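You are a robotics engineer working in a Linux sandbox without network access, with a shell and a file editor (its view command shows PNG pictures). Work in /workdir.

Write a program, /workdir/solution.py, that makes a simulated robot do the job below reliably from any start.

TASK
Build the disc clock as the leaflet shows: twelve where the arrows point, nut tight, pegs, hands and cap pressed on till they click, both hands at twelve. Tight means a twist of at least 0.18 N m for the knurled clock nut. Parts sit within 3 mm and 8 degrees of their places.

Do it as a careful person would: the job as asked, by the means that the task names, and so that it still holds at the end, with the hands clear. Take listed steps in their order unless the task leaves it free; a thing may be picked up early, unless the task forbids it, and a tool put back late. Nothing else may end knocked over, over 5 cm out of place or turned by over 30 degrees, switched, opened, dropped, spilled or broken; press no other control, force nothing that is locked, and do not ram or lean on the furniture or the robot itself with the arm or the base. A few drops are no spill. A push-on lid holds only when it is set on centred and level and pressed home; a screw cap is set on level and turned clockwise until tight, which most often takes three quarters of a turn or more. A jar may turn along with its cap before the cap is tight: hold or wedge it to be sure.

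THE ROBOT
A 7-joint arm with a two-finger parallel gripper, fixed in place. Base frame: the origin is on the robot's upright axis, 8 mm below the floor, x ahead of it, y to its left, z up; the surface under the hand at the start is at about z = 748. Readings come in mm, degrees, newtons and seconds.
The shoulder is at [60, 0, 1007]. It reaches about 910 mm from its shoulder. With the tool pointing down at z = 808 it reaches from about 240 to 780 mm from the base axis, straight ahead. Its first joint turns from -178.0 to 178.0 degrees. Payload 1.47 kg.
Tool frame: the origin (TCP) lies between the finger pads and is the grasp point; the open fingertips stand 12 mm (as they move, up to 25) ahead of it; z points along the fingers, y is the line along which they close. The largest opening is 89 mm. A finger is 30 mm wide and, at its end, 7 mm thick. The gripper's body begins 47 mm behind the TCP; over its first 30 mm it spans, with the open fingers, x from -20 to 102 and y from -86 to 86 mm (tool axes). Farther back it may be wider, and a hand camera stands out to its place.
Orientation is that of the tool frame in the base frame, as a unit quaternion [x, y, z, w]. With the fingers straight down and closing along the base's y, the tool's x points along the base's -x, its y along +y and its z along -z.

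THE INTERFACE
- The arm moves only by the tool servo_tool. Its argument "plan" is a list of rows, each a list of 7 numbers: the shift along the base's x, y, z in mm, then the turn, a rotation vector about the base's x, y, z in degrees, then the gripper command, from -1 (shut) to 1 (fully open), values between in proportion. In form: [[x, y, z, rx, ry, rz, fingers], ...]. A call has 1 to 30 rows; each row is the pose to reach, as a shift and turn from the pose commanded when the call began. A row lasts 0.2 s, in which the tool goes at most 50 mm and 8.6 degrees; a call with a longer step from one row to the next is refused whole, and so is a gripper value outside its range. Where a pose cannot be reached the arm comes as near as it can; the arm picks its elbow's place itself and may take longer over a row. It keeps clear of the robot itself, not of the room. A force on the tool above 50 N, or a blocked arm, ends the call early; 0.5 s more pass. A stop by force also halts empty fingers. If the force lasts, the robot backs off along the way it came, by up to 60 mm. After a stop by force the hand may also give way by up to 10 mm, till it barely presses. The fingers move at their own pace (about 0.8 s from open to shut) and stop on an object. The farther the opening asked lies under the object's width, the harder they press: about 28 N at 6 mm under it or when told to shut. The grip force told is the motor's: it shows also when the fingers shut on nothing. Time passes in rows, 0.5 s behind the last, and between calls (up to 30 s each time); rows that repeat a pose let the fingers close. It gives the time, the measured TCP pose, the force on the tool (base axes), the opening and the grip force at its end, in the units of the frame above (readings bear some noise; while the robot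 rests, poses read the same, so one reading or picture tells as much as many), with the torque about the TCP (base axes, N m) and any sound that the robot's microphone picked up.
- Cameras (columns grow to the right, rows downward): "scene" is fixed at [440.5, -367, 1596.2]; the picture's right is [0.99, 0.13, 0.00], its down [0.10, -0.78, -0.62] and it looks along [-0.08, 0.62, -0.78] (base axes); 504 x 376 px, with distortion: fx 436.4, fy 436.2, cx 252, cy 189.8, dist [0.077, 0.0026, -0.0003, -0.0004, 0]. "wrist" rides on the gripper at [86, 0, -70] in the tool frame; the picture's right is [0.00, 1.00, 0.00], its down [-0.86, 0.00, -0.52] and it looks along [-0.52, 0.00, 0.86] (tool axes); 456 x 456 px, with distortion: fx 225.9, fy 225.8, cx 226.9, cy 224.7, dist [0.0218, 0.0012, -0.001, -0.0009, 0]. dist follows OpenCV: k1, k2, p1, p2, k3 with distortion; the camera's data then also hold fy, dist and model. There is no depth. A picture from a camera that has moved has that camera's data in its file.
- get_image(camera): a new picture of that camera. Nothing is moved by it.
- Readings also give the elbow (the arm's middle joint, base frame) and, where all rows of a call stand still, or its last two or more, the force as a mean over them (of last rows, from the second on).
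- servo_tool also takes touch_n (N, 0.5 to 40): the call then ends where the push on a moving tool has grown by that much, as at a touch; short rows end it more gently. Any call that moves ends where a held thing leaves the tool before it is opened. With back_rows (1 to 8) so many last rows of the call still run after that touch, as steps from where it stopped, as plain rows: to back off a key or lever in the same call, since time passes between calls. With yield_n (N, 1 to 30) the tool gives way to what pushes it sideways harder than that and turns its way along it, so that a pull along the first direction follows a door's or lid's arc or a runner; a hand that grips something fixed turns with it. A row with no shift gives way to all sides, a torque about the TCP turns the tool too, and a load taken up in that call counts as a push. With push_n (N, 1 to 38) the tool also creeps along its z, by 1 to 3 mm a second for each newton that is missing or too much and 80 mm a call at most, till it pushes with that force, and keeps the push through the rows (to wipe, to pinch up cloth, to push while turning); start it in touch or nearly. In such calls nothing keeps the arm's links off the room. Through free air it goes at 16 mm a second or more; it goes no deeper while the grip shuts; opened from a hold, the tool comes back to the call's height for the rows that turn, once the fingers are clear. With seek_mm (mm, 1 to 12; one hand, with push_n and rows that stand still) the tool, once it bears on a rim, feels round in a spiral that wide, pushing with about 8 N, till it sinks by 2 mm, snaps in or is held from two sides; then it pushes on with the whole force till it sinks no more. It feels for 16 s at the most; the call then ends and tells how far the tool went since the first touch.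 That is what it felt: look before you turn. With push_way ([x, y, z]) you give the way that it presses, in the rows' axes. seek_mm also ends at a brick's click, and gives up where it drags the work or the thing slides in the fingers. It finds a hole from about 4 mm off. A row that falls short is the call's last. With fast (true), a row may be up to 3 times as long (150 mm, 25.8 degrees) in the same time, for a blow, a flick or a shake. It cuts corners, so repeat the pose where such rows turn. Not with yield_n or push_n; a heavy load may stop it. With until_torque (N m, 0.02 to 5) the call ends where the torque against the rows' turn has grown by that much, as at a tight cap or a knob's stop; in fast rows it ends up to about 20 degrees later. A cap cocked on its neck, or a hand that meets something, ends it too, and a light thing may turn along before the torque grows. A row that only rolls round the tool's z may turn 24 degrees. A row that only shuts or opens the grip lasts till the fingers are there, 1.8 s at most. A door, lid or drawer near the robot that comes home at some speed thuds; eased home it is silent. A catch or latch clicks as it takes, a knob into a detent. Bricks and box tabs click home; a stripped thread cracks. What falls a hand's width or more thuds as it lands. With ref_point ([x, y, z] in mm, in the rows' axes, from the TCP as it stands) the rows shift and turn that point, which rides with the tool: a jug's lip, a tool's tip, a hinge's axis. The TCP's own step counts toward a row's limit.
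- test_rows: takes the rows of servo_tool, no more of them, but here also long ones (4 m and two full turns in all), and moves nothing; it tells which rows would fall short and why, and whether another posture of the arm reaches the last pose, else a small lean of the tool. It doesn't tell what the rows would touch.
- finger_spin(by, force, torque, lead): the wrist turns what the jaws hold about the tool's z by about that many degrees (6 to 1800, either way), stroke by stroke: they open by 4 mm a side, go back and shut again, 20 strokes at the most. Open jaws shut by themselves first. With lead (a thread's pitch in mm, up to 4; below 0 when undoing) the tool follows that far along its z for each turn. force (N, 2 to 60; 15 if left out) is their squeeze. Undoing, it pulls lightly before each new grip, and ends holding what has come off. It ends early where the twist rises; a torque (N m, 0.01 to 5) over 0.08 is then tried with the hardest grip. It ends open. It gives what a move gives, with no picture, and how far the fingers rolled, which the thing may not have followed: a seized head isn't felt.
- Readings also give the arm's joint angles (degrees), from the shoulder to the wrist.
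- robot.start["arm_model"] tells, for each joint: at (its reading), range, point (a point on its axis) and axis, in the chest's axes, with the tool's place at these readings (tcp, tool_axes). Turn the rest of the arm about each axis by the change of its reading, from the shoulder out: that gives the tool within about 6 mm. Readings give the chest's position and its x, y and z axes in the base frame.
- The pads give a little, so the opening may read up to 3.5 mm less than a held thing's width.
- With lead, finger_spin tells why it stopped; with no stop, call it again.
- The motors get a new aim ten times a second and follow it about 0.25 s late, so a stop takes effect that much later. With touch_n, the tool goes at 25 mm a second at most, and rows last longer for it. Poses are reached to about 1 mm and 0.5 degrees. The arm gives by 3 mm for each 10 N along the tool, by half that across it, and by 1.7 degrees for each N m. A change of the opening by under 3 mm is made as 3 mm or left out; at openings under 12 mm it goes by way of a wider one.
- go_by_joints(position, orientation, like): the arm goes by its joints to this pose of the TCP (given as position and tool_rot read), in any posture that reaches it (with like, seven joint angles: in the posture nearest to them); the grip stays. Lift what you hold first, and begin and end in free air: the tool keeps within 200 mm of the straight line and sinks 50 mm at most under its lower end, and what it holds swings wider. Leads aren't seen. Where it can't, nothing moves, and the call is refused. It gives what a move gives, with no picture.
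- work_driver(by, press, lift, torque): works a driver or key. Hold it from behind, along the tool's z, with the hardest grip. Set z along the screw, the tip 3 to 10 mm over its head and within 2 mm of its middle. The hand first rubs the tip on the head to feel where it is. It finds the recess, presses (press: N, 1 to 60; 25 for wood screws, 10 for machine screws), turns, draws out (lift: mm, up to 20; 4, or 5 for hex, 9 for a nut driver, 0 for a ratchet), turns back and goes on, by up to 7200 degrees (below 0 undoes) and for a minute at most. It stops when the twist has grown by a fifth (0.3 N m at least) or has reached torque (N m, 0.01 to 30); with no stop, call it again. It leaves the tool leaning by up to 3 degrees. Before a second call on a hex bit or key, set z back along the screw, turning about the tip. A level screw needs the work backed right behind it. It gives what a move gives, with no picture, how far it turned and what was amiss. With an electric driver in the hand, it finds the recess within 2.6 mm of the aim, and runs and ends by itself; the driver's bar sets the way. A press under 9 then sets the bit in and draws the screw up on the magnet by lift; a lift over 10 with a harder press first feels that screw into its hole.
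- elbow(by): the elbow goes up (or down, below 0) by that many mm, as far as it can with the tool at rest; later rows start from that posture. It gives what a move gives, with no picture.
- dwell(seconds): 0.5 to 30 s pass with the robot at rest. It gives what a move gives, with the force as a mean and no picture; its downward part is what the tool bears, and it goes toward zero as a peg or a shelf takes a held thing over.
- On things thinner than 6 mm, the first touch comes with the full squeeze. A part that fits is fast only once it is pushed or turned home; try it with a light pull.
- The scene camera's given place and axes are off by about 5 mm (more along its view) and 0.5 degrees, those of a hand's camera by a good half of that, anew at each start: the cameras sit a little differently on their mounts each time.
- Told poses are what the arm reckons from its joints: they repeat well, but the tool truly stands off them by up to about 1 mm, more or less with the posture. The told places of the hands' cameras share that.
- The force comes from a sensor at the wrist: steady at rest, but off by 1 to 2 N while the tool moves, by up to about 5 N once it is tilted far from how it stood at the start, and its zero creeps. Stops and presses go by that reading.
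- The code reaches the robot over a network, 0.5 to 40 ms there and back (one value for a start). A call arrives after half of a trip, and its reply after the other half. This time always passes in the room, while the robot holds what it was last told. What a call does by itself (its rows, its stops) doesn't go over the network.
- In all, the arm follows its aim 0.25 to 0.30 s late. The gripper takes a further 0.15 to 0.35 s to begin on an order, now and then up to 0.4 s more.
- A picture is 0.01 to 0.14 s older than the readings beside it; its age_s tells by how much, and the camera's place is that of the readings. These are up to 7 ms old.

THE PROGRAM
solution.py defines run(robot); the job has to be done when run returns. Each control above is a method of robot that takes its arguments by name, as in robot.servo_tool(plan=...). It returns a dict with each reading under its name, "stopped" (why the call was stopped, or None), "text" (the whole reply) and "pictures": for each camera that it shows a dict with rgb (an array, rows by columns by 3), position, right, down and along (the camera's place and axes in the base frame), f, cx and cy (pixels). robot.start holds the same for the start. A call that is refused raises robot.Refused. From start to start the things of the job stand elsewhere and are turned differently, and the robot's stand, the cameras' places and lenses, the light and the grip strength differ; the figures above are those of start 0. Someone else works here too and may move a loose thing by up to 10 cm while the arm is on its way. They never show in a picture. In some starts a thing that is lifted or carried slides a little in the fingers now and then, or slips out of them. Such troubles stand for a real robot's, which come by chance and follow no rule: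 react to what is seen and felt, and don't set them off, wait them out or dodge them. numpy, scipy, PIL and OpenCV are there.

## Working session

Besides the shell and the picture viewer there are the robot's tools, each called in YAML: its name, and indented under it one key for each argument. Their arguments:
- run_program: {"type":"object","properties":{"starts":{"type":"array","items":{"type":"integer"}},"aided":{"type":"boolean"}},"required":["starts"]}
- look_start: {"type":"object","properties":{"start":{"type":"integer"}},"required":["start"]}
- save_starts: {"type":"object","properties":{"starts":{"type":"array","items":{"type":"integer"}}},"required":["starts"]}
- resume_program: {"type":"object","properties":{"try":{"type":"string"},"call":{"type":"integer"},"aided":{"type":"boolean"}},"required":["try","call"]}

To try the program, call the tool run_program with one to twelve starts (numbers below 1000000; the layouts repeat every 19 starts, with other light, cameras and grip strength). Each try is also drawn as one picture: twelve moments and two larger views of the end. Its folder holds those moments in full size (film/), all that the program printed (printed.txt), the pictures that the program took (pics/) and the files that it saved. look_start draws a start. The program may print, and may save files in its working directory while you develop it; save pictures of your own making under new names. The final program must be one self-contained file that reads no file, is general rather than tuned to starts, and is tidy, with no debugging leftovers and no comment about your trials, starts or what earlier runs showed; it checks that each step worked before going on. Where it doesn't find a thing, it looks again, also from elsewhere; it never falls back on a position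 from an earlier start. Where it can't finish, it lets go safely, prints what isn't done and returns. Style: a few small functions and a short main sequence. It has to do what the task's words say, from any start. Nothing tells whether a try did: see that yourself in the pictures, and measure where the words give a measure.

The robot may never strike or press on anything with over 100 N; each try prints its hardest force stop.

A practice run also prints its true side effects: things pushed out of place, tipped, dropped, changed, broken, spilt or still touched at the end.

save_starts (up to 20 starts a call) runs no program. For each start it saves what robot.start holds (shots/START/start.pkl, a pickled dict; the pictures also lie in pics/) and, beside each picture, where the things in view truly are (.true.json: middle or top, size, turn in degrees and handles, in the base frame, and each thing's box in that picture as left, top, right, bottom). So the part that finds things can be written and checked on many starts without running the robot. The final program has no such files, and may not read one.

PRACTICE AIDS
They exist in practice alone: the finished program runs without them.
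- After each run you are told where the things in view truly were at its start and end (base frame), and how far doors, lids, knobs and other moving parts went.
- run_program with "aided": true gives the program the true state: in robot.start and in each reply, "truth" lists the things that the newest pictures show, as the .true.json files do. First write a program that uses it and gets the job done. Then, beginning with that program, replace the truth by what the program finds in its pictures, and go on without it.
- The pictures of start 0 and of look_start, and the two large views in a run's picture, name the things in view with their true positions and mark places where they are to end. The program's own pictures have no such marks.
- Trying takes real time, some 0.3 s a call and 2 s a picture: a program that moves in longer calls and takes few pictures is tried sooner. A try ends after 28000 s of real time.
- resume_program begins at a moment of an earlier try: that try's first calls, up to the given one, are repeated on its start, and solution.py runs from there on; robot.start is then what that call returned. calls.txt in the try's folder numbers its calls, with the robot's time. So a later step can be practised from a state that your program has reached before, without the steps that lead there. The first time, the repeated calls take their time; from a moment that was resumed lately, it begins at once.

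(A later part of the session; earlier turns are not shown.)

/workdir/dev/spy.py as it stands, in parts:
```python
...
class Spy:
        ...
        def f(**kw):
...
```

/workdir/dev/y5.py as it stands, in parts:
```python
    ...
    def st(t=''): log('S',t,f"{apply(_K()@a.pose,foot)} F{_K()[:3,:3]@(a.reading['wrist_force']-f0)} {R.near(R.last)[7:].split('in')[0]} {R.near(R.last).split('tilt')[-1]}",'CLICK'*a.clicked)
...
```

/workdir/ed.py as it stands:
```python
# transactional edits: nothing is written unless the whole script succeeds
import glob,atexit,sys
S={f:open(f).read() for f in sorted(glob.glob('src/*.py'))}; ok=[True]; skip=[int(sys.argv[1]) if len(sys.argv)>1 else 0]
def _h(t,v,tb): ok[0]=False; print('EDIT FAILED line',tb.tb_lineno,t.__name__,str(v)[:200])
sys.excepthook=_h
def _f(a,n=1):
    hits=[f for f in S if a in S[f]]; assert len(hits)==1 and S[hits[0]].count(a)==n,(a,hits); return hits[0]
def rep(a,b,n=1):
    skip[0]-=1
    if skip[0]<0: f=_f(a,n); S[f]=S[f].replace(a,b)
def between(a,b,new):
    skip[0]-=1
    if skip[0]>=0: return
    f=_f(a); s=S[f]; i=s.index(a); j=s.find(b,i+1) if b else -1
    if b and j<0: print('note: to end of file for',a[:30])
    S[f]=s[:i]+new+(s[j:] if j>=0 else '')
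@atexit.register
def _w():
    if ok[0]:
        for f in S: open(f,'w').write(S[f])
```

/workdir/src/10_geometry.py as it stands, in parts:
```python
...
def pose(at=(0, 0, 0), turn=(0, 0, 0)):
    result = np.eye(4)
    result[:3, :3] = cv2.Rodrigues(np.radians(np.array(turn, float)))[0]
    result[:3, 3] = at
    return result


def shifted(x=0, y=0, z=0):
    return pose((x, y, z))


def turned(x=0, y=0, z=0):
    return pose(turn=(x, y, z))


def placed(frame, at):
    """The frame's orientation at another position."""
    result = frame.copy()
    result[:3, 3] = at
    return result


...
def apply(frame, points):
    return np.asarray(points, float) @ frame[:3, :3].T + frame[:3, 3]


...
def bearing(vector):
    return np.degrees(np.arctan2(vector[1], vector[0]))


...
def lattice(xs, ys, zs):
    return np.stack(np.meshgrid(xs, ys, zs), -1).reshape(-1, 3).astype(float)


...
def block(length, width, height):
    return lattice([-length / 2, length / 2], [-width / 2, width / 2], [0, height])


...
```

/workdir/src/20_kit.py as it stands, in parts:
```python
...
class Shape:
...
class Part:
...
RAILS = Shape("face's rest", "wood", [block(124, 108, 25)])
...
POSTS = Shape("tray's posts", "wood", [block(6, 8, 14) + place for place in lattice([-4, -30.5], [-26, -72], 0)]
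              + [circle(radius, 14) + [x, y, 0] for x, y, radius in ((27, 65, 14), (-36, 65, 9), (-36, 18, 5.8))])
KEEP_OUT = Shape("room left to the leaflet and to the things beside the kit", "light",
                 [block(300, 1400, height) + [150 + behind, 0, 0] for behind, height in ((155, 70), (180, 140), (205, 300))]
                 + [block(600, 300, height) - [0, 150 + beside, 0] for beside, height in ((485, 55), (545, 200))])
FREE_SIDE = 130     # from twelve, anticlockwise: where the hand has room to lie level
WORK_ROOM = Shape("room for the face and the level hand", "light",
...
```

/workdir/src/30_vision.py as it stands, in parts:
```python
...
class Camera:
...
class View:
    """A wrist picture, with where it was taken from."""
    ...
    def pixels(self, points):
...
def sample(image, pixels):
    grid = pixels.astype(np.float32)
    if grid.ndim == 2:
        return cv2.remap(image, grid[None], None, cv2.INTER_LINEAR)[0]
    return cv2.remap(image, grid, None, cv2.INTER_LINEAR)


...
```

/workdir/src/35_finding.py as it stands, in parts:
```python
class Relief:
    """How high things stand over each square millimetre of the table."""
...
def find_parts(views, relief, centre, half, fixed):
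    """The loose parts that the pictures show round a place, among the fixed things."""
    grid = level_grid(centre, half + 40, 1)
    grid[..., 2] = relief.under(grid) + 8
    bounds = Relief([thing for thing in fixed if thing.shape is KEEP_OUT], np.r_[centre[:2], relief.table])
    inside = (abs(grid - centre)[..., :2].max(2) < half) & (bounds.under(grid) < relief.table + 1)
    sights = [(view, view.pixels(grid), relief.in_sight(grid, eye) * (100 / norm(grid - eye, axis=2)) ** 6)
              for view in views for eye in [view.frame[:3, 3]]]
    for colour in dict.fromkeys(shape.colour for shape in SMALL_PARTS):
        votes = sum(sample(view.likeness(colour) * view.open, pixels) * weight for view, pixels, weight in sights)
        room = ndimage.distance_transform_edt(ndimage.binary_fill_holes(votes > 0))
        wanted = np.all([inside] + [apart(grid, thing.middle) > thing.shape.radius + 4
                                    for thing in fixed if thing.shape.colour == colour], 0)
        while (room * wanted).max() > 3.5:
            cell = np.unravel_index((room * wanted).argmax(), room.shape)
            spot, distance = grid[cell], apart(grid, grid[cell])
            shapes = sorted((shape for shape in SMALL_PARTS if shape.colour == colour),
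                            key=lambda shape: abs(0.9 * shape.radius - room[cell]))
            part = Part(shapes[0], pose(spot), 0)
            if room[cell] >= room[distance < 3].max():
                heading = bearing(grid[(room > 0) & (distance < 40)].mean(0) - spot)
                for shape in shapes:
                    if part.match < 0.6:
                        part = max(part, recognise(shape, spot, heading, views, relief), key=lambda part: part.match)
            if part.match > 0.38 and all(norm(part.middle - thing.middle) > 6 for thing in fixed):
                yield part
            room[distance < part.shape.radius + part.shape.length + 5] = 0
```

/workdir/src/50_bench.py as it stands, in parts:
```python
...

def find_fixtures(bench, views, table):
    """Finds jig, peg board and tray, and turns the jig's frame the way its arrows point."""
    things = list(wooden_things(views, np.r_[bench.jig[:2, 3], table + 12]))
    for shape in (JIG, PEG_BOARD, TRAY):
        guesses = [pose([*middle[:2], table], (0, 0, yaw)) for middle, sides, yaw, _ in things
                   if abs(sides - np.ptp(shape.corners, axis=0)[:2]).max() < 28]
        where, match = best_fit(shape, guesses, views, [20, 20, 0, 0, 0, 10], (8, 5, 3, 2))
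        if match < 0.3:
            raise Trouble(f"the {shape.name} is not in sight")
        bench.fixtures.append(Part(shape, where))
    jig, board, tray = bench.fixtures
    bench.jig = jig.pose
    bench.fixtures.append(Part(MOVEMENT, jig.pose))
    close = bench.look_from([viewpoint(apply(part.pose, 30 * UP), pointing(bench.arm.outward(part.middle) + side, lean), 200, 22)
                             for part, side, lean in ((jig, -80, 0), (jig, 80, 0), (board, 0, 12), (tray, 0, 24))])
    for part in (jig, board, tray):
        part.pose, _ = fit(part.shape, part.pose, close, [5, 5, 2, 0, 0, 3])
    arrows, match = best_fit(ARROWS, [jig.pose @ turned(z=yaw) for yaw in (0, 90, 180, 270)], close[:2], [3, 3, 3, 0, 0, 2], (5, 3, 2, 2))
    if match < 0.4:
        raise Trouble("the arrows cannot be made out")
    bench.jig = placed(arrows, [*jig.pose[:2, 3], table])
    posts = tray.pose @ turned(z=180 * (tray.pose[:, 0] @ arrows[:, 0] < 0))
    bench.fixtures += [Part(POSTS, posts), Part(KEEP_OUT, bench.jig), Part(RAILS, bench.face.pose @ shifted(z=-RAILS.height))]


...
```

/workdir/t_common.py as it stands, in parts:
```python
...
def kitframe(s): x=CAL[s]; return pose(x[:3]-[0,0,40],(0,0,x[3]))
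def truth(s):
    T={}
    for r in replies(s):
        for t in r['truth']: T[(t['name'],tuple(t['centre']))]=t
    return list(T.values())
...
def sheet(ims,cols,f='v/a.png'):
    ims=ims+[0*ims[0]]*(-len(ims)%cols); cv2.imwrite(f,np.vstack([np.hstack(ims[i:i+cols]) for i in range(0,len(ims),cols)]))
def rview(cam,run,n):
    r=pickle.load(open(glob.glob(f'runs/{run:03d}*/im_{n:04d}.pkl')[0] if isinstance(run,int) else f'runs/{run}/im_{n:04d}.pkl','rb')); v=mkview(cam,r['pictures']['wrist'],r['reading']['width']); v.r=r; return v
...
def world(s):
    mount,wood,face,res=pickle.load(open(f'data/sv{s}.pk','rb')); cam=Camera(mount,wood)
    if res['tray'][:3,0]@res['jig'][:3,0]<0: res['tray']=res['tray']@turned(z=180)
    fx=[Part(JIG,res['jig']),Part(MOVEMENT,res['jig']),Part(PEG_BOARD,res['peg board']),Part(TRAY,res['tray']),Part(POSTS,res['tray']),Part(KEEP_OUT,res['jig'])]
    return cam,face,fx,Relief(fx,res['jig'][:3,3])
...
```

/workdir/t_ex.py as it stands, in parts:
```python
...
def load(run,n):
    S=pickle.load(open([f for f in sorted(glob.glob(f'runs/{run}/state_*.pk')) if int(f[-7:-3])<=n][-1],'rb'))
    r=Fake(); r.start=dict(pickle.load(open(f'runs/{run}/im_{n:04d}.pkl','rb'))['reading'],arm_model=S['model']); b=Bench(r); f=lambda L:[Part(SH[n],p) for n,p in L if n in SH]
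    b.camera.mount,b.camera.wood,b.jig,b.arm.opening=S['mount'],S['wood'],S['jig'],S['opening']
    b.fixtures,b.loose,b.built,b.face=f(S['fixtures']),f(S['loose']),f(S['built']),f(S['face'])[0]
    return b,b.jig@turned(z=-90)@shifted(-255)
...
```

```bash
cd /workdir && grep -n -m1 'stops so far' runs/036_start13/log.txt | cut -c1-60; n=$(grep -m1 'stops so far' runs/036_start13/log.txt | sed 's/#\([0-9]*\).*/\1/'); ./P 036_start13 $((n-6)) $((n+2)) | cut -c1-200;  grep -m1 'stops so far' runs/036_start13/log.txt | cut -c100-600
```

```text
270:#224 servo {'plan': 6, 'push_n': 22, 'push_way': [-0.2, 
#218 {6, p4, push_way: [-0.2, -0.2, -1.0]} [254.9 82.7 87.2] F [-0.1 0.1 4] w 0.0 <[256.4 83.2 54.1] t1/0> 
#219 {6, p7, push_way: [-0.2, -0.2, -1.0]} [255.1 82.5 86.5] F [-0.4 0.2 7.3] w 0.0 <[256.4 83.2 53.1] t0/0> 
#220 {6, p10, push_way: [-0.2, -0.2, -1.0]} [255 82.4 86.1] F [-0.2 0.5 9.9] w 0.0 <[256.4 83.2 53.1] t1/0> 
#221 {6, p13, push_way: [-0.2, -0.2, -1.0]} [255.1 82.4 84.4] F [-0.3 -0.8 12.9] w 0.0 <[256.4 83.2 51.1] t1/0> 
#222 {6, p16, push_way: [-0.2, -0.2, -1.0]} [255.1 82.2 83.9] F [-0.5 -0.5 16.2] w 0.0 <[256.4 83.2 51.1] t1/1> 
#223 {6, p19, push_way: [-0.2, -0.2, -1.0]} [254.9 81.9 83.4] F [0 -0.6 19.5] w 0.0 <[256.4 83.2 50.1] t1/1> 
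#224 {6, p22, push_way: [-0.2, -0.2, -1.0]} [255.1 81.9 81.4] F [-0.5 -0.6 1.9] w 0.0 <[255.8 82.4 48.1] t1/1> heard: snap | stops so far: 1, the hard
#225 {9, p1, push_way: [-0.2, -0.2, -1.0]} [255.2 82 81.6] F [-0.6 0.2 0.5] w 0.0 <[255.8 82.4 48.1] t1/1> stops so far: 1, the hardest at 50 N
 press 22 CLICK [0.2 -0.8 -7.1] <[255.8 82.4 48.1] t1/1>
=== mount [(red peg, 3)] call 225 cpu 16 real 698
#226 {2} [255.1 81.7 105.8] F [-0.8 0.3 -0.1] w 0.0 <[255.8 82.4 48.1] t1/1> stops so far: 1, the hardest at 50 N
.5 -0.6  1.9] w 0.0 q [0 0 0] <red p [255.8  82.4  48.1] in[-0.1  0.6 33.3] tilt 1/1> heard: snap | stops so far: 1, the hardest at 50 N | stopped in row 2: the force on the tool passed its limit at 50 N (the readings are from after the stop); the commanded pose is now the measured one
```

```bash
cd /workdir && cat t_ex.py sv.py; ./L 036_start11 260 | sed -n 1,60p | grep -v '^ fit' | head -40
```

```text
# t_ex.py run x,y n n n : re-run take_stock on run pictures
exec(open('t_common.py').read())
class Fake: pass
SH={s.name:s for s in list(globals().values()) if isinstance(s,Shape)}
def load(run,n):
    S=pickle.load(open([f for f in sorted(glob.glob(f'runs/{run}/state_*.pk')) if int(f[-7:-3])<=n][-1],'rb'))
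    r=Fake(); r.start=dict(pickle.load(open(f'runs/{run}/im_{n:04d}.pkl','rb'))['reading'],arm_model=S['model']); b=Bench(r); f=lambda L:[Part(SH[n],p) for n,p in L if n in SH]
    b.camera.mount,b.camera.wood,b.jig,b.arm.opening=S['mount'],S['wood'],S['jig'],S['opening']
    b.fixtures,b.loose,b.built,b.face=f(S['fixtures']),f(S['loose']),f(S['built']),f(S['face'])[0]
    return b,b.jig@turned(z=-90)@shifted(-255)
def pd(p): return f'{p.shape.name} {apply(inv(K),p.middle).round(1)} t{tilt_of(p.pose):.0f} y{bearing((inv(K)@p.pose)[:,0 if tilt_of(p.pose)<5 or p.shape.length else 2]):.0f} m{p.match:.2f}'
if sys.argv[0]=='t_ex.py':
    run=sys.argv[1]; ns=list(map(int,sys.argv[3:])); b,K=load(run,ns[0]); c=apply(K,[*map(float,sys.argv[2].split(',')),8]); c[2]=b.relief(b.loose).under(c)+6
    vs=[rview(b.camera,run,n) for n in ns]; found=list(find_parts(vs,b.relief(b.loose),c,45,b.fixtures+b.built))
    for p in found: print(pd(p))
    sheet([draw(v,[(p.shape,p.pose) for p in found],c,80,3) for v in vs],3)
# sv.py run_dir x,y,z(kit) half scale n n n ...  : crops round a kit point
exec(open('t_common.py').read())
run=sys.argv[1]; S=pickle.load(open(sorted(glob.glob(f'runs/{run}/state_*.pk'))[-1],'rb')); cam=Camera(S['mount'],S['wood']); K=S['jig']@turned(z=-90)@shifted(-255)
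c=apply(K,[float(a) for a in sys.argv[2].split(',')]); half=int(sys.argv[3]); sc=float(sys.argv[4])
ims=[draw(rview(cam,run,int(n)),[],c if half else None,half,sc) for n in sys.argv[5:]]
for im,n in zip(ims,sys.argv[5:]): cv2.putText(im,n,(3,14),0,.5,(0,255,0),1)
sheet(ims,min(len(ims),1500//ims[0].shape[1]))
##### runs/036_start11
=== survey [] call 0 cpu 0 real 0
scan 17 
=== mount_face [] call 38 cpu 9 real 56
examined brown peg [368.3  19.1   7.1] t90 y-44 m0.91 <true[ 0.6 -0.4  1.1] t90> im 44
picked sc1.43 o12 lean0 w18.5 at [-1.7  2.5 19.4] <true[-0.5 -0.3  1.1] t90>
let go brown peg [657.5 -77.    6.9] t90 y26 m1.00 <true[-0.5  1.8  1.3] t90>
examined red peg [ 281.1 -118.3   11.7] t0 y-55 m0.99 <true[-0.1 -0.2  1. ] t0> im 62
picked sc1.35 o12 lean0 w20.0 at [-0.1  0.  18.2] <true[-0.4 -0.   1. ] t0>
let go red peg [655.5 -20.4  11.7] t0 y-75 m1.00 <true[-0.6  0.2  1. ] t0>
face face [ 0.3  0.3 32.2] t0 y90 m1.00 <true[-0.1 -0.3  1. ] t0>
face face [254.   -1.6  38. ] t0 y90 m1.00 <true[0.3 0.2 1.2] t0>
=== mount [('centre disc', 0)] call 106 cpu 13 real 165
 best_fit centre disc [254.   -1.6  48.5] t0 y90 m0.00
on spindle None
examined centre disc [439.  121.4  17.7] t0 y-138 m0.80 <true[-0.1 -0.5  0.5] t0> im 122
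!!! TROUBLE the centre disc cannot be taken where it lies call 122
!!! TROUBLE the arm refused a move: it found no way there; nothing moved call 123
!!! TROUBLE the arm refused a move: it found no way there; nothing moved call 125
!!! TROUBLE the arm refused a move: it found no way there; nothing moved call 127
!!! TROUBLE the arm refused a move: it found no way there; nothing moved call 129
scan 17 
 best_fit centre disc [254.   -1.6  48.5] t0 y90 m0.00
on spindle None
examined centre disc [438.7 121.2  17.1] t0 y-79 m0.79 <true[ 0.2 -0.3  1.1] t0> im 157
!!! TROUBLE the centre disc cannot be taken where it lies call 157
!!! TROUBLE the arm refused a move: it found no way there; nothing moved call 170
!!! TROUBLE the arm refused a move: it found no way there; nothing moved call 172
!!! TROUBLE the arm refused a move: it found no way there; nothing moved call 174
!!! TROUBLE the arm refused a move: it found no way there; nothing moved call 176
!!! TROUBLE the arm refused a move: it found no way there; nothing moved call 183
!!! TROUBLE the arm refused a move: it found no way there; nothing moved call 185
!!! TROUBLE the arm refused a move: it found no way there; nothing moved call 187
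!!! TROUBLE the arm refused a move: it found no way there; nothing moved call 188
!!! TROUBLE the arm refused a move: it found no way there; nothing moved call 190
scan 17 
 best_fit centre disc [254.   -1.6  48.5] t0 y90 m0.00
on spindle None
examined centre disc [438.8 121.2  17.1] t0 y77 m0.79 <true[ 0.2 -0.4  1.1] t0> im 224
!!! TROUBLE the centre disc cannot be taken where it lies call 224
```

```bash
cd /workdir && cat t_common.py | head -40; grep -E '^#1(1[6-9]|2[0-2]) image' runs/036_start11/log.txt; python sv.py 036_start11 439,121,17 110 2 118 120 122
```

```text
import os; os.environ["OMP_NUM_THREADS"]=os.environ["OPENBLAS_NUM_THREADS"]="1"
import glob,pickle,time,sys
for f in sorted(glob.glob('src/*.py')): exec(compile(open(f).read(),f,'exec'))
np.set_printoptions(suppress=True,linewidth=200,precision=2)
CAL=pickle.load(open('cal0.pkl','rb'))
def replies(s,pat=''): return [pickle.load(open(f,'rb')) for f in sorted(glob.glob(f'data/{s}/*{pat}.pkl'))]
TC=np.eye(4); TC[:3,:3]=np.array([[0,1,0],[-.8559,0,-.5171],[-.5171,0,.8559]]).T; TC[:3,3]=[86,-.6,-70.1]
def mkview(cam,p,w=89):
    v=View(cam,p); T=v.told@inv(TC); tip=np.sqrt(55**2-(w/2-9)**2)-30
    return View(cam,p,[apply(T,np.vstack([lattice([-16,16],[s*w/2,s*(w/2+7)],tip),lattice([-16,16],[s*w/2,s*(w/2+45)],-45)])) for s in (-1,1)]+[apply(T,lattice([-20,24],[-60,60],[-47,-70]))])
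def views(cam,s,pat=''): return [mkview(cam,r['pictures']['wrist']) for r in replies(s,pat)]
def kitframe(s): x=CAL[s]; return pose(x[:3]-[0,0,40],(0,0,x[3]))
def truth(s):
    T={}
    for r in replies(s):
        for t in r['truth']: T[(t['name'],tuple(t['centre']))]=t
    return list(T.values())
def draw(view,items,centre=None,half=40,sc=3,colour=None):
    im=view.lens['rgb'][:,:,::-1] if colour is None else np.dstack([(view.likeness(colour)*127+128).astype('u1')]*3)
    im=cv2.resize(im,None,fx=sc,fy=sc,interpolation=cv2.INTER_CUBIC)
    for sh,T in items:
        for u in view.pixels(outline(sh,T,view)[0]): cv2.circle(im,tuple(int(round(a)) for a in (u+.5)*sc-.5),0 if sc<3 else 1,(255,255,0),-1)
    if centre is None: return im
    u=np.clip(view.pixels(centre),0,455)*sc; return cv2.getRectSubPix(im,(int(2*half*sc),)*2,(int(u[0]),int(u[1])))
def sheet(ims,cols,f='v/a.png'):
    ims=ims+[0*ims[0]]*(-len(ims)%cols); cv2.imwrite(f,np.vstack([np.hstack(ims[i:i+cols]) for i in range(0,len(ims),cols)]))
def rview(cam,run,n):
    r=pickle.load(open(glob.glob(f'runs/{run:03d}*/im_{n:04d}.pkl')[0] if isinstance(run,int) else f'runs/{run}/im_{n:04d}.pkl','rb')); v=mkview(cam,r['pictures']['wrist'],r['reading']['width']); v.r=r; return v
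NM={'small brown peg':BROWN_PEG,'large red peg':RED_PEG}
def shape_of(t): return NM.get(t['name']) or [s for s in [*SMALL_PARTS,FACE] if s.name in t['name']][0]
def world(s):
    mount,wood,face,res=pickle.load(open(f'data/sv{s}.pk','rb')); cam=Camera(mount,wood)
    if res['tray'][:3,0]@res['jig'][:3,0]<0: res['tray']=res['tray']@turned(z=180)
    fx=[Part(JIG,res['jig']),Part(MOVEMENT,res['jig']),Part(PEG_BOARD,res['peg board']),Part(TRAY,res['tray']),Part(POSTS,res['tray']),Part(KEEP_OUT,res['jig'])]
    return cam,face,fx,Relief(fx,res['jig'][:3,3])
def describe(s,part,m):
    K=inv(kitframe(s)); c=apply(part.pose,(part.shape.corners.min(0)+part.shape.corners.max(0))/2)
    T=[t for t in truth(s) if norm(t['centre']-c)<15]
    o=f'{part.shape.name} {np.round(apply(K,c)).astype(int)} t{tilt_of(part.pose):.0f} m{m:.2f}'
    return o,(T[0] if T else None),c
#118 image
#122 imageTraceback (most recent call last):
  File "/workdir/sv.py", line 5, in <module>
    ims=[draw(rview(cam,run,int(n)),[],c if half else None,half,sc) for n in sys.argv[5:]]
              ~~~~~^^^^^^^^^^^^^^^^
  File "<string>", line 28, in rview
FileNotFoundError: [Errno 2] No such file or directory: 'runs/036_start11/im_0120.pkl'
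```

View /workdir/v/a.png

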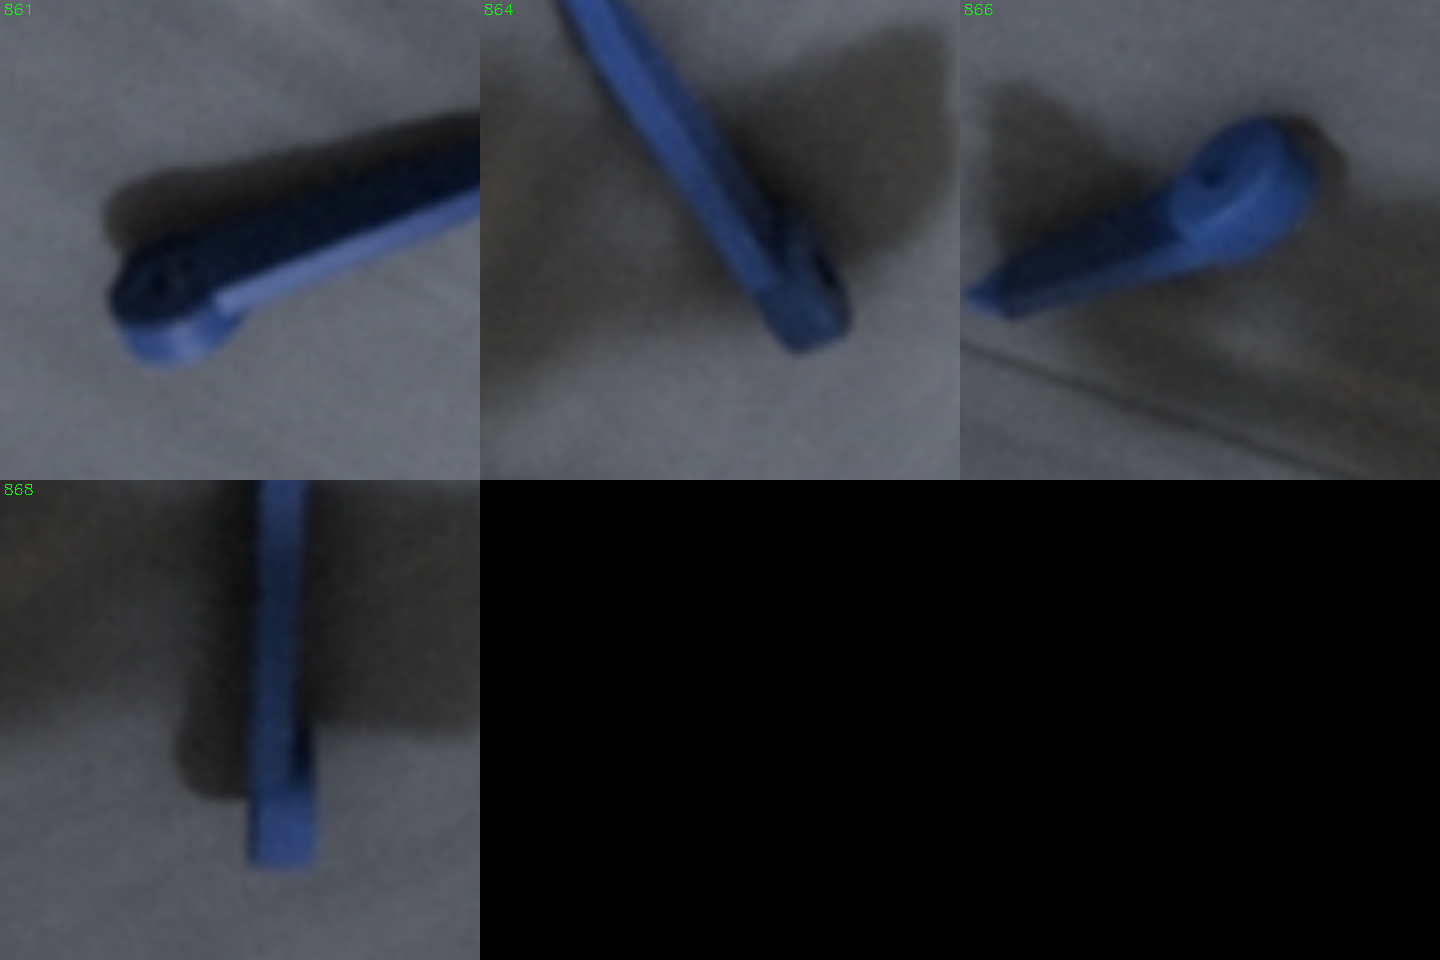

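```bash
cd /workdir && grep -E '^#1(1[0-9]|2[0-2]) image' runs/036_start11/log.txt | tr '\n' ' '; python sv.py 036_start11 439,121,17 0 1 115 118 122 2>&1 | tail -1; ./P 036_start11 107 135 | cut -c1-120
```

```text
#110 image #112 image #114 image #118 image #122 image FileNotFoundError: [Errno 2] No such file or directory: 'runs/036_start11/im_0115.pkl'
#107 go_by  [232.3 0.8 130.1] F [0.1 -0.2 -0] w 88.8 
#108 image
#109 go_by  [259.8 18.3 129.5] F [0.2 -0.2 -0] w 88.8 
#110 image
#111 go_by  [273.1 -11 129.7] F [0.1 0.3 -0] w 88.8 
#112 image
 best_fit centre disc [254 -1.6 48.5] t0 y90 m0.00
on spindle None
#113 go_by  [444 94.2 64.9] F [0.5 0.2 0.6] w 88.8 <[438.9 120.9 18.2] t0/12> 
#114 image
#115 {3} [444.2 94 114.8] F [0.6 -0.2 -0] w 88.8 
#116 go_by  [436.5 118.1 154.5] F [0.5 0.2 -0] w 88.8 
#117 {5} [436.2 117.5 104.8] F [0.8 0.1 0.9] w 88.8 <[438.9 120.9 18.2] t0/24> 
#118 image
#119 {7} [436.5 117.7 224.3] F [0.6 -0.2 0.3] w 88.8 
#120 go_by  [393.6 85 162.9] F [0.6 -0 0.4] w 88.8 
#121 {7} [394.1 85.2 82] F [0.3 0.1 0.7] w 88.8 <[438.9 120.9 18.2] t0/24> 
#122 image
examined centre disc [439 121.4 17.7] t0 y-138 m0.80 <[-0.1 -0.5 0.5] t0> im 122
!!! TROUBLE the centre disc cannot be taken where it lies call 122
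#123 go_by_joints  REFUSED it found no way there; nothing moved
!!! TROUBLE the arm refused a move: it found no way there; nothing moved call 123
#124 go_by  [322.5 -10.7 160] F [0.4 0.4 0.2] w 88.8 
#125 go_by_joints  REFUSED it found no way there; nothing moved
!!! TROUBLE the arm refused a move: it found no way there; nothing moved call 125
#126 go_by  [284.6 -66.4 172.5] F [0.5 0.3 0.2] w 88.8 
#127 go_by_joints  REFUSED it found no way there; nothing moved
!!! TROUBLE the arm refused a move: it found no way there; nothing moved call 127
#128 go_by  [266.7 -93.8 171.4] F [0.7 0.2 0.3] w 88.8 
#129 go_by_joints  REFUSED it found no way there; nothing moved
!!! TROUBLE the arm refused a move: it found no way there; nothing moved call 129
#130 {6} [250.9 -119.7 167.1] F [0.3 0.4 0.3] w 88.8 
#131 image
#132 go_by  [248.5 44.5 197.3] F [0.1 -0.5 -0] w 88.8 
#133 image
#134 go_by  [424.1 -126.3 164.1] F [0 0.1 0.1] w 88.8 
#135 image
```

```bash
cd /workdir && python sv.py 036_start11 439,121,17 0 1 114 118 122 2>&1 | tail -1; grep -E '^#(123|125|127|129|130) ' runs/036_start11/log.txt | cut -c1-200
```

```text
#123 go_by_joints {'like': [-20.7, -50.7, 0.0, 170.3, 0.0, 48.4, -0.0]} REFUSED it found no way there; nothing moved
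#125 go_by_joints {'like': [-20.7, -50.7, 0.0, 170.3, 0.0, 48.4, -0.0]} REFUSED it found no way there; nothing moved
#127 go_by_joints {'like': [-20.7, -50.7, 0.0, 170.3, 0.0, 48.4, -0.0]} REFUSED it found no way there; nothing moved
#129 go_by_joints {'like': [-20.7, -50.7, 0.0, 170.3, 0.0, 48.4, -0.0]} REFUSED it found no way there; nothing moved
#130 servo {'plan': 6} t197 [ 250.9 -119.7  167.1] F [0.3 0.4 0.3] w 88.8 q [-2 -2  0]  
```

View /workdir/v/a.png

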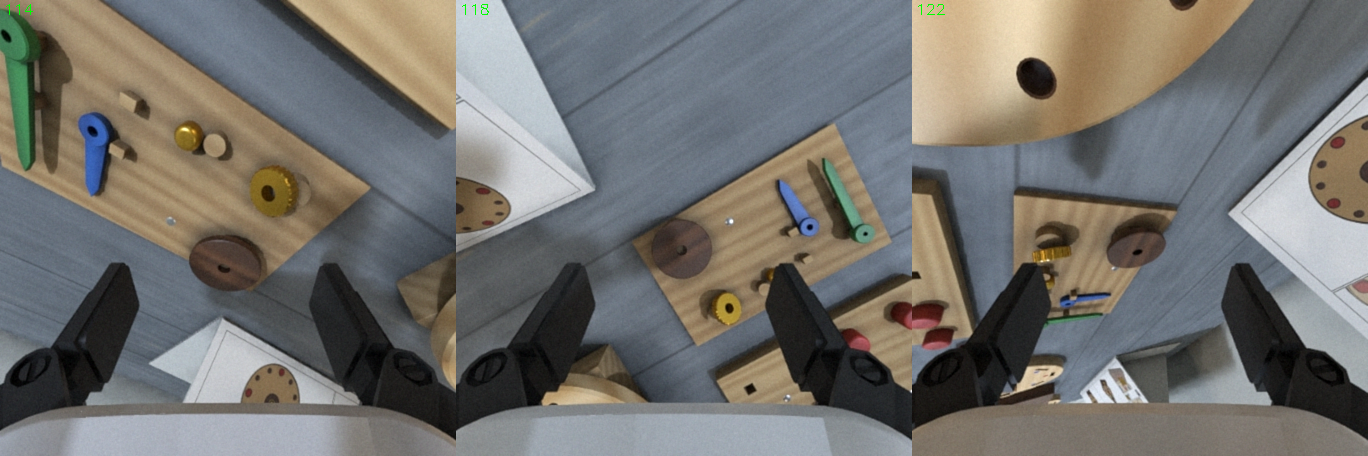

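```bash
cd /workdir && cat t_leaf.py; ls shots | tr '\n' ' '; python - <<'E'
exec(open('t_common.py').read())
for s in range(1,20):
    K=inv(kitframe(s))
    o=[]
    for t in truth(s):
        if not any(k in t['name'] for k in ('peg','hand','nut','cap','centre disc')): o.append(f"{t['name'][:14]} {apply(K,t['centre']).round().astype(int)} {t.get('size')}")
    print(s,sorted(o) if s<3 else [a for a in o if 'leaf' in a])
E
```

```text
exec(open('t_common.py').read())
ims=[]
for s in range(1,20):
    cam,face,fx,rel=world(s); K=kitframe(s)
    vs=views(cam,s,'survey')
    xs,ys=np.arange(-300,900,3.),np.arange(420,-240,-3.)
    grid=apply(K,lattice(xs,ys,0).reshape(len(ys),-1,3))
    acc=np.zeros(grid.shape); W=np.zeros(grid.shape[:2])
    for v in vs:
        px=v.pixels(grid); w=sample(v.open,px)*(100/norm(grid-v.frame[:3,3],axis=2))**30
        acc+=sample(v.rgb,px)*w[...,None]; W+=w
    im=np.ascontiguousarray((acc/(W[...,None]+1e-99))[...,::-1].clip(0,255).astype('u1'))
    for x in range(-200,900,100): cv2.line(im,((x+300)//3,(420-160)//3),((x+300)//3,(420-150)//3),(0,0,255) if x%400 else (0,255,255),1)
    cv2.putText(im,str(s),(3,15),0,.5,(0,255,0),1)
    ims.append(im)
sheet(ims,4)
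0 1 10 11 12 13 14 15 16 17 18 19 2 3 4 5 6 7 8 9 1 ['clock face [-1  0 32] [200.0, 200.0, 15.0]']
2 ['clock face [ 0  1 33] [200.0, 200.0, 15.0]']
3 []
4 []
5 []
6 []
7 []
8 []
9 []
10 []
11 []
12 []
13 []
14 []
15 []
16 []
17 []
18 []
19 []
```

View /workdir/start0/pics/000_scene.png

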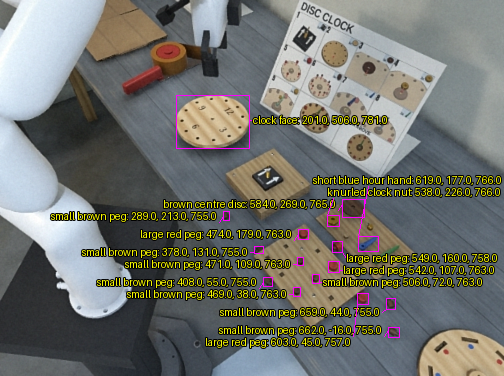

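```bash
cd /workdir && python t_leaf.py
```

```text
(no output)
```

View /workdir/v/a.png

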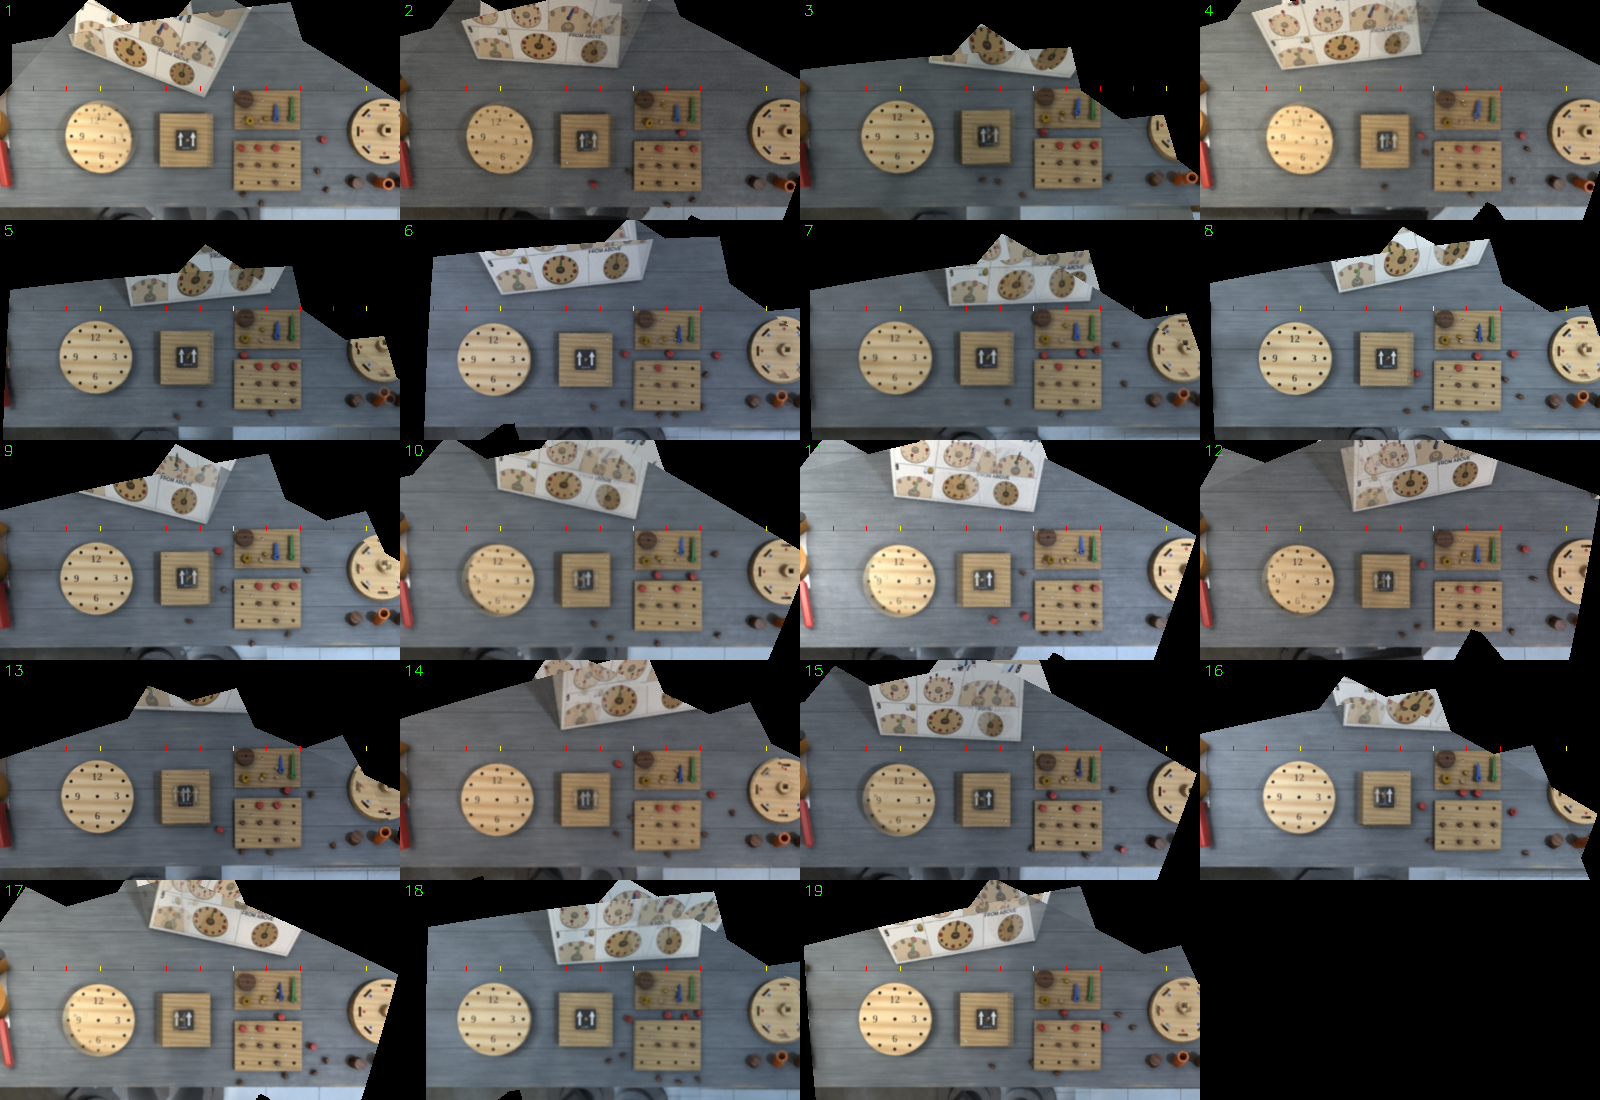

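```bash
cd /workdir && cat > /tmp/l.py <<'E'
exec(open('t_common.py').read())
from scipy.optimize import least_squares
S=pickle.load(open('shots/0/start.pkl','rb')); v=View(Camera(np.eye(4),np.zeros(2)),S['pictures']['scene'])
px=np.array([[297.5,1.5],[447,64],[388,184],[259,103]])
def P(x): return apply(pose([x[0],x[1],748],(0,0,x[2])),[[x[4],x[3]/2,x[5]],[x[4],-x[3]/2,x[5]],[0,-x[3]/2,0],[0,x[3]/2,0]])
r=least_squares(lambda x:(v.pixels(P(x))-px).ravel(),[550,450,45,420,100,280]); print(r.x,r.fun)
im=cv2.resize(S['pictures']['scene']['rgb'][:200,240:480,::-1],None,fx=4,fy=4,interpolation=cv2.INTER_CUBIC); cv2.imwrite('v/a.png',im)
E
python /tmp/l.py
```

```text
[509.09 495.75  55.15 421.98 136.02 261.59] [-1.19 -1.59  2.7   2.62 -2.55 -3.76  0.66  2.69]
```

```bash
cd /workdir && cat > /tmp/e1.py <<'E'
from ed import *
between('KEEP_OUT = Shape(','FREE_SIDE = 130','''LEAFLET = Shape("leaflet", "light", [block(400, 450, 35 + 2.6 * back) + [195 + back, 0, 0] for back in range(0, 101, 10)])
KEEP_OUT = Shape("room left to the things beside the kit", "light",
                 [block(600, 300, height) - [0, 150 + beside, 0] for beside, height in ((485, 55), (545, 200))])
''')
rep('''    bounds = Relief([thing for thing in fixed if thing.shape is KEEP_OUT], ''','''    bounds = Relief([thing for thing in fixed if thing.shape in (LEAFLET, KEEP_OUT)], ''')
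rep('''def find_fixtures(bench, views, table):''','''def find_leaflet(views, jig):
    """The leaflet's foot is the straight line behind the kit where the table gives way to something brighter."""
    lines = []
    for frame in (jig @ shifted(230) @ turned(z=yaw) for yaw in range(-36, 37)):
        grid = apply(frame, lattice(range(-150, 150, 3), range(-450, 450, 10), 0).reshape(90, -1, 3))
        shades = np.array([sample(view.shade, pixels) * (sample(view.open, pixels) > 0.99)
                           for view in views for pixels in [view.pixels(grid)]])
        seen = np.minimum(shades[..., 3:], shades[..., :-3]) > 0
        rise = (np.clip(shades[..., 3:] - shades[..., :-3], -0.4, 0.4) * seen).sum(0)
        score = ndimage.uniform_filter1d((rise + 0.01) / (seen.sum(0) + 0.1), 42, axis=0, mode="constant")
        lines.append((score.max(), placed(frame, grid[:, 1:-2].reshape(-1, 3)[score.argmax()])))
    return max(lines, key=lambda line: line[0])[1]


def find_fixtures(bench, views, table):''')
rep('''    bench.fixtures += [Part(POSTS, posts), Part(KEEP_OUT, bench.jig), Part(RAILS, bench.face.pose @ shifted(z=-RAILS.height))]''',
'''    bench.fixtures += [Part(POSTS, posts), Part(RAILS, bench.face.pose @ shifted(z=-RAILS.height)),
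                       Part(LEAFLET, find_leaflet(views + close, bench.jig)), Part(KEEP_OUT, bench.jig)]''')
E
PYTHONPATH=. python /tmp/e1.py; cat > t_leaf.py <<'E'
exec(open('t_common.py').read())
ims=[]; L={}
for s in range(1,20):
    cam,face,fx,rel=world(s); K=kitframe(s)
    vs=views(cam,s,'survey'); t=time.time()
    F=find_leaflet(vs+views(cam,s,'jig')[:2]+views(cam,s,'tray')[:1],K@shifted(255)@turned(z=90)); L[s%19]=inv(K)@F
    xs,ys=np.arange(-200,700,3.),np.arange(420,60,-3.)
    grid=apply(K,lattice(xs,ys,0).reshape(len(ys),-1,3))
    acc=np.zeros(grid.shape); W=np.zeros(grid.shape[:2])
    for v in views(cam,s):
        px=v.pixels(grid); w=sample(v.open,px)*((v.frame[2,3]-K[2,3])/norm(grid-v.frame[:3,3],axis=2))**30
        acc+=sample(v.rgb,px)*w[...,None]; W+=w
    im=np.ascontiguousarray((acc/(W[...,None]+1e-99))[...,::-1].clip(0,255).astype('u1'))
    p=apply(inv(K)@F,[[60,-210,0],[0,-210,0],[0,210,0],[60,210,0]]); cv2.polylines(im,[np.c_[(p[:,0]+200)/3,(420-p[:,1])/3].round().astype(np.int32)],False,(0,0,255),1)
    cv2.putText(im,str(s),(3,15),0,.5,(0,255,0),1)
    ims.append(im)
sheet(ims,4); pickle.dump(L,open('data/leaflets.pk','wb'))
E
time python t_leaf.py
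```

```text
real	0m7.724s
user	0m7.506s
sys	0m0.212s
```

View /workdir/v/a.png

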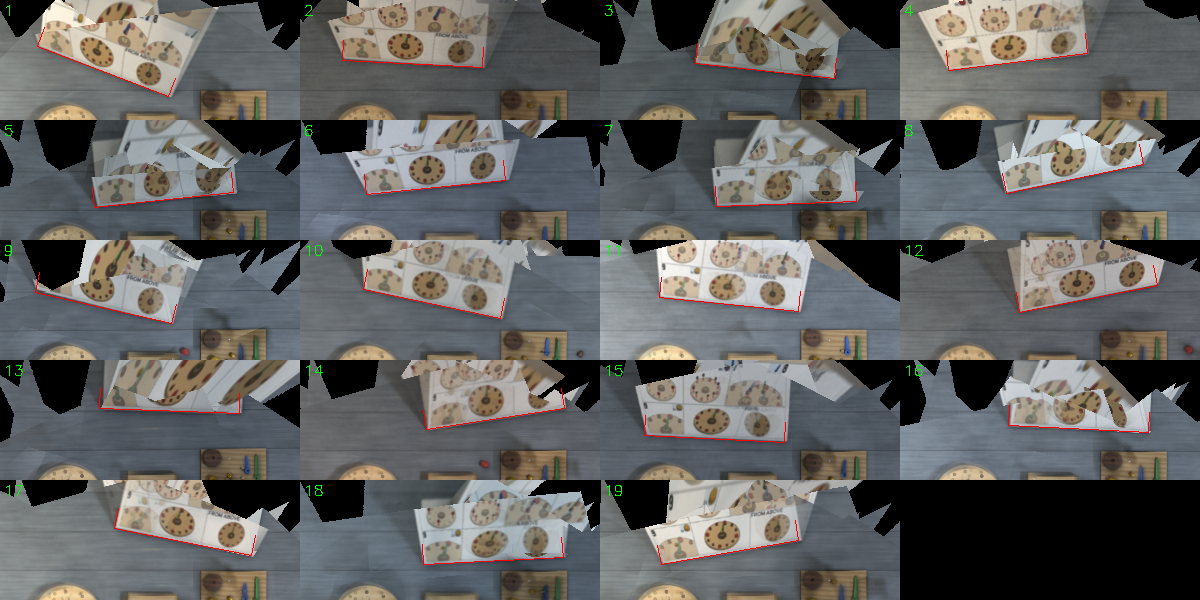

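```bash
cd /workdir && python - <<'E'
s=open('t_ex.py').read()
s=s.replace("    return b,b.jig@turned(z=-90)@shifted(-255)","""    K=b.jig@turned(z=-90)@shifted(-255)
    if not any(p.shape is LEAFLET for p in b.fixtures): b.fixtures+=[Part(LEAFLET,K@pickle.load(open('data/leaflets.pk','rb'))[int(run.split('start')[1])%19]),Part(KEEP_OUT,b.jig)]
    return b,K""")
open('t_ex.py','w').write(s)
E
cat > /tmp/l.py <<'E'
exec(open('t_ex.py').read())
L=pickle.load(open('data/leaflets.pk','rb'))
for d in sorted(glob.glob('runs/025*')+glob.glob('runs/029*')+glob.glob('runs/03[46]*')):
    run=d[5:]; st=sorted(glob.glob(d+'/state_*.pk'))
    if len(st)<2: continue
    S=pickle.load(open(st[1],'rb')); ns=[n for n in sorted(int(f[-8:-4]) for f in glob.glob(d+'/im_*.pkl')) if n<=S['n']]
    cam=Camera(S['mount'],S['wood']); K=S['jig']@turned(z=-90)@shifted(-255)
    F=find_leaflet([rview(cam,run,n) for n in ns[:3]+ns[-10:-6]],S['jig']); e=inv(K@L[int(run.split('start')[1])%19])@F
    print(run[9:],e[:2,3].round(),round(bearing(e[:,0])),end=' | ')
E
python /tmp/l.py; echo; cat t_fuzz.py; cat t_plan.py | head -50
```

```text
21 [ 0. -0.] 0 | 22 [0. 0.] 0 | 24 [ -3. -10.] 0 | 25 [-1. -0.] 1 | 26 [-3.  0.] 0 | 27 [ 0. 10.] 0 | 29 [-3.  0.] 0 | 30 [ 0. -0.] 0 | 32 [-4. -1.] -1 | 33 [-2.  0.] -1 | 35 [0. 0.] 0 | 37 [-1. -1.] 1 | 38 [-3.  0.] 0 | 40 [-0.  0.] 0 | 41 [-1.  0.] -1 | 44 [-1. -0.] 1 | 10 [-0. -0.] 0 | 11 [-0. -0.] 0 | 13 [-4. -1.] -1 | 14 [-3.  0.] 0 | 16 [-0.  0.] 0 | 18 [-3.  0.] 0 | 3 [-1.  0.] -1 | 7 [0. 0.] 0 | 
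exec(open('t_common.py').read())
class Fake: pass
def pick(bench,part,grasp):
    global G; G=grasp; bench.loose.remove(part); bench.held=Part(part.shape,inv(grasp.tool)@part.pose); TR.append(f'sc{grasp.score:.2f}')
def set_down(bench,place):
    sh=bench.held.shape; bench.held=None; t=tilt_of(place)
    if sh.length or sh in (DISC,NUT):
        if t<80: place=placed(turned(z=bearing(place[:,0])),place[:3,3])
    elif 60<t<130: h=np.cross(place[:3,2],UP); place=spun(place,*h/norm(h)*(t-90))
    p=Part(sh,place); p.pose=shifted(z=bench.relief().under(p.middle)-p.lowest[2])@p.pose; bench.loose.append(p); TR.append(f'->{apply(K,p.middle).round().astype(int)}t{tilt_of(p.pose):.0f}'); return p
Bench.examine=lambda b,p:p
def setup(s):
    global K
    r=Fake(); r.start=pickle.load(open(f'shots/{s}/start.pkl','rb')); b=Bench(r); K=inv(kitframe(s))
    cam,face,fx,rel=world(s); b.camera=cam; b.jig=fx[0].pose; b.fixtures=fx+[Part(RAILS,face@shifted(z=-25))]; b.face=Part(FACE,face)
    b.take_stock(views(cam,s,'zone'),fx[2].pose[:3,3],330); b.face=Part(FACE,b.jig@shifted(z=30.7)); return b
def case(b,L,s,n):
    global TR
    rng=np.random.default_rng([s,n]); k=rng.integers(17); b.loose=list(L); b.built=[]; TR=[]
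    for step in STEPS[:k+1]:
        seat=seat_of(b,step); part=choose(b,step.shape,seat,0); b.loose.remove(part)
        if step is not STEPS[k]: b.built.append(Part(step.shape,seat))
    rel=b.relief(); sh=step.shape
    while 1:
        u=rng.random(); c=part.middle*u+seat[:3,3]*(1-u)+rng.normal(0,25,3) if n%2 else part.middle+rng.uniform(-70,70,3)
        att=turned(z=rng.uniform(0,360))@(turned(x=rng.choice([0,0,180])) if sh.length else turned() if sh in (DISC,NUT) else turned(y=rng.choice([90,90,90,180,0 if sh is CAP else 90])))
        p=Part(sh,placed(att,c)); pts=apply(p.pose,sh.points); h=rel.under(pts); kk=apply(K,p.middle)
        if np.ptp(h)==0 and h[0]<rel.table+50 and kk[1]>-190: break
    p.pose=shifted(z=h[0]-p.lowest[2])@p.pose; b.loose.append(p)
    return p,seat,f'{s}/{n} step{k} {sh.name} {apply(K,p.middle).round().astype(int)} t{tilt_of(p.pose):.0f} y{bearing((K@p.pose)[:,0 if sh.length else 2]):.0f}'
if sys.argv[0]=='t_fuzz.py':
  for s in map(int,sys.argv[1:]):
    b=setup(s); L=list(b.loose)
    for n in range(16):
        p,seat,o=case(b,L,s,n); t0=time.time()
        try: fetch(b,p,seat); print('ok',o,*TR,f'{time.time()-t0:.0f}s',flush=True)
        except Trouble as e: print('FAIL',o,*TR,e,f'{time.time()-t0:.0f}s',flush=True)
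exec(open('t_common.py').read())
class Fake: pass
class Done(Exception): pass
def pick(bench,part,grasp): global G; G=grasp
def set_down(bench,place): raise Done(place)
def gd(part,g):
    h=inv(g.tool)@part.pose; m=apply(h,part.shape.middle); return f'[sc{g.score:.2f} o{g.opening-g.width} lean{180-tilt_of(g.tool):.0f} x{m[0]:.0f} d{tip_of(g.width)-m[2]:.1f}]'
for s in map(int,sys.argv[1:]):
    r=Fake(); r.start=pickle.load(open(f'shots/{s}/start.pkl','rb')); b=Bench(r); K=inv(kitframe(s))
    cam,face,fx,rel=world(s); b.camera=cam; b.jig=fx[0].pose; b.fixtures=fx+[Part(RAILS,face@shifted(z=-25))]; b.face=Part(FACE,face)
    b.take_stock(views(cam,s,'zone'),fx[2].pose[:3,3],330); print('==',s,len(b.loose))
    b.face=Part(FACE,b.jig@shifted(z=30.7)); t00=time.time()
    for step in STEPS:
        t0=time.time(); seat=seat_of(b,step); part=choose(b,step.shape,seat); relief=b.relief([part]); place=None
        o=f'{part.shape.name} {apply(K,part.middle).round().astype(int)} t{tilt_of(part.pose):.0f} '
        sides=[sd for sd in range(-140,141,20) if b.vantage(b.relief(),np.r_[part.middle[:2],b.relief().under(part.middle)],sd,((160,42),(190,38),(230,30))) is not None]
        if tilt_of(part.pose)<15:
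            part.pose = pose(part.middle - part.shape.middle, (0, 0, bearing(part.pose[:, 0])))
            for g in grasps(b,part,True,(0,6,12)):
                place=way_down(b,relief,part,g,[shifted(z=1)@seat],not step.shape.length)
                if place is not None: break
        if place is None:
            try: rearrange(b,part)
            except Done as d:
                p=d.args[0]; T=p@inv(part.pose)@G.tool
                print('  ',o,gd(part,G),'->',(K@p)[:3,3].round().astype(int),f't{tilt_of(p):.0f}',b.arm.posture(T).round().astype(int)[3:],f'{time.time()-t0:.0f}s',len(sides))
            except Trouble as e: print('  ',o,'TROUBLE',e)
        elif g.score<.75 or len(sides)<9: print('  ',o,gd(part,g),'direct',len(sides))
        b.loose.remove(part); b.built.append(Part(step.shape,seat))
    print(f'{time.time()-t00:.0f}s')
```

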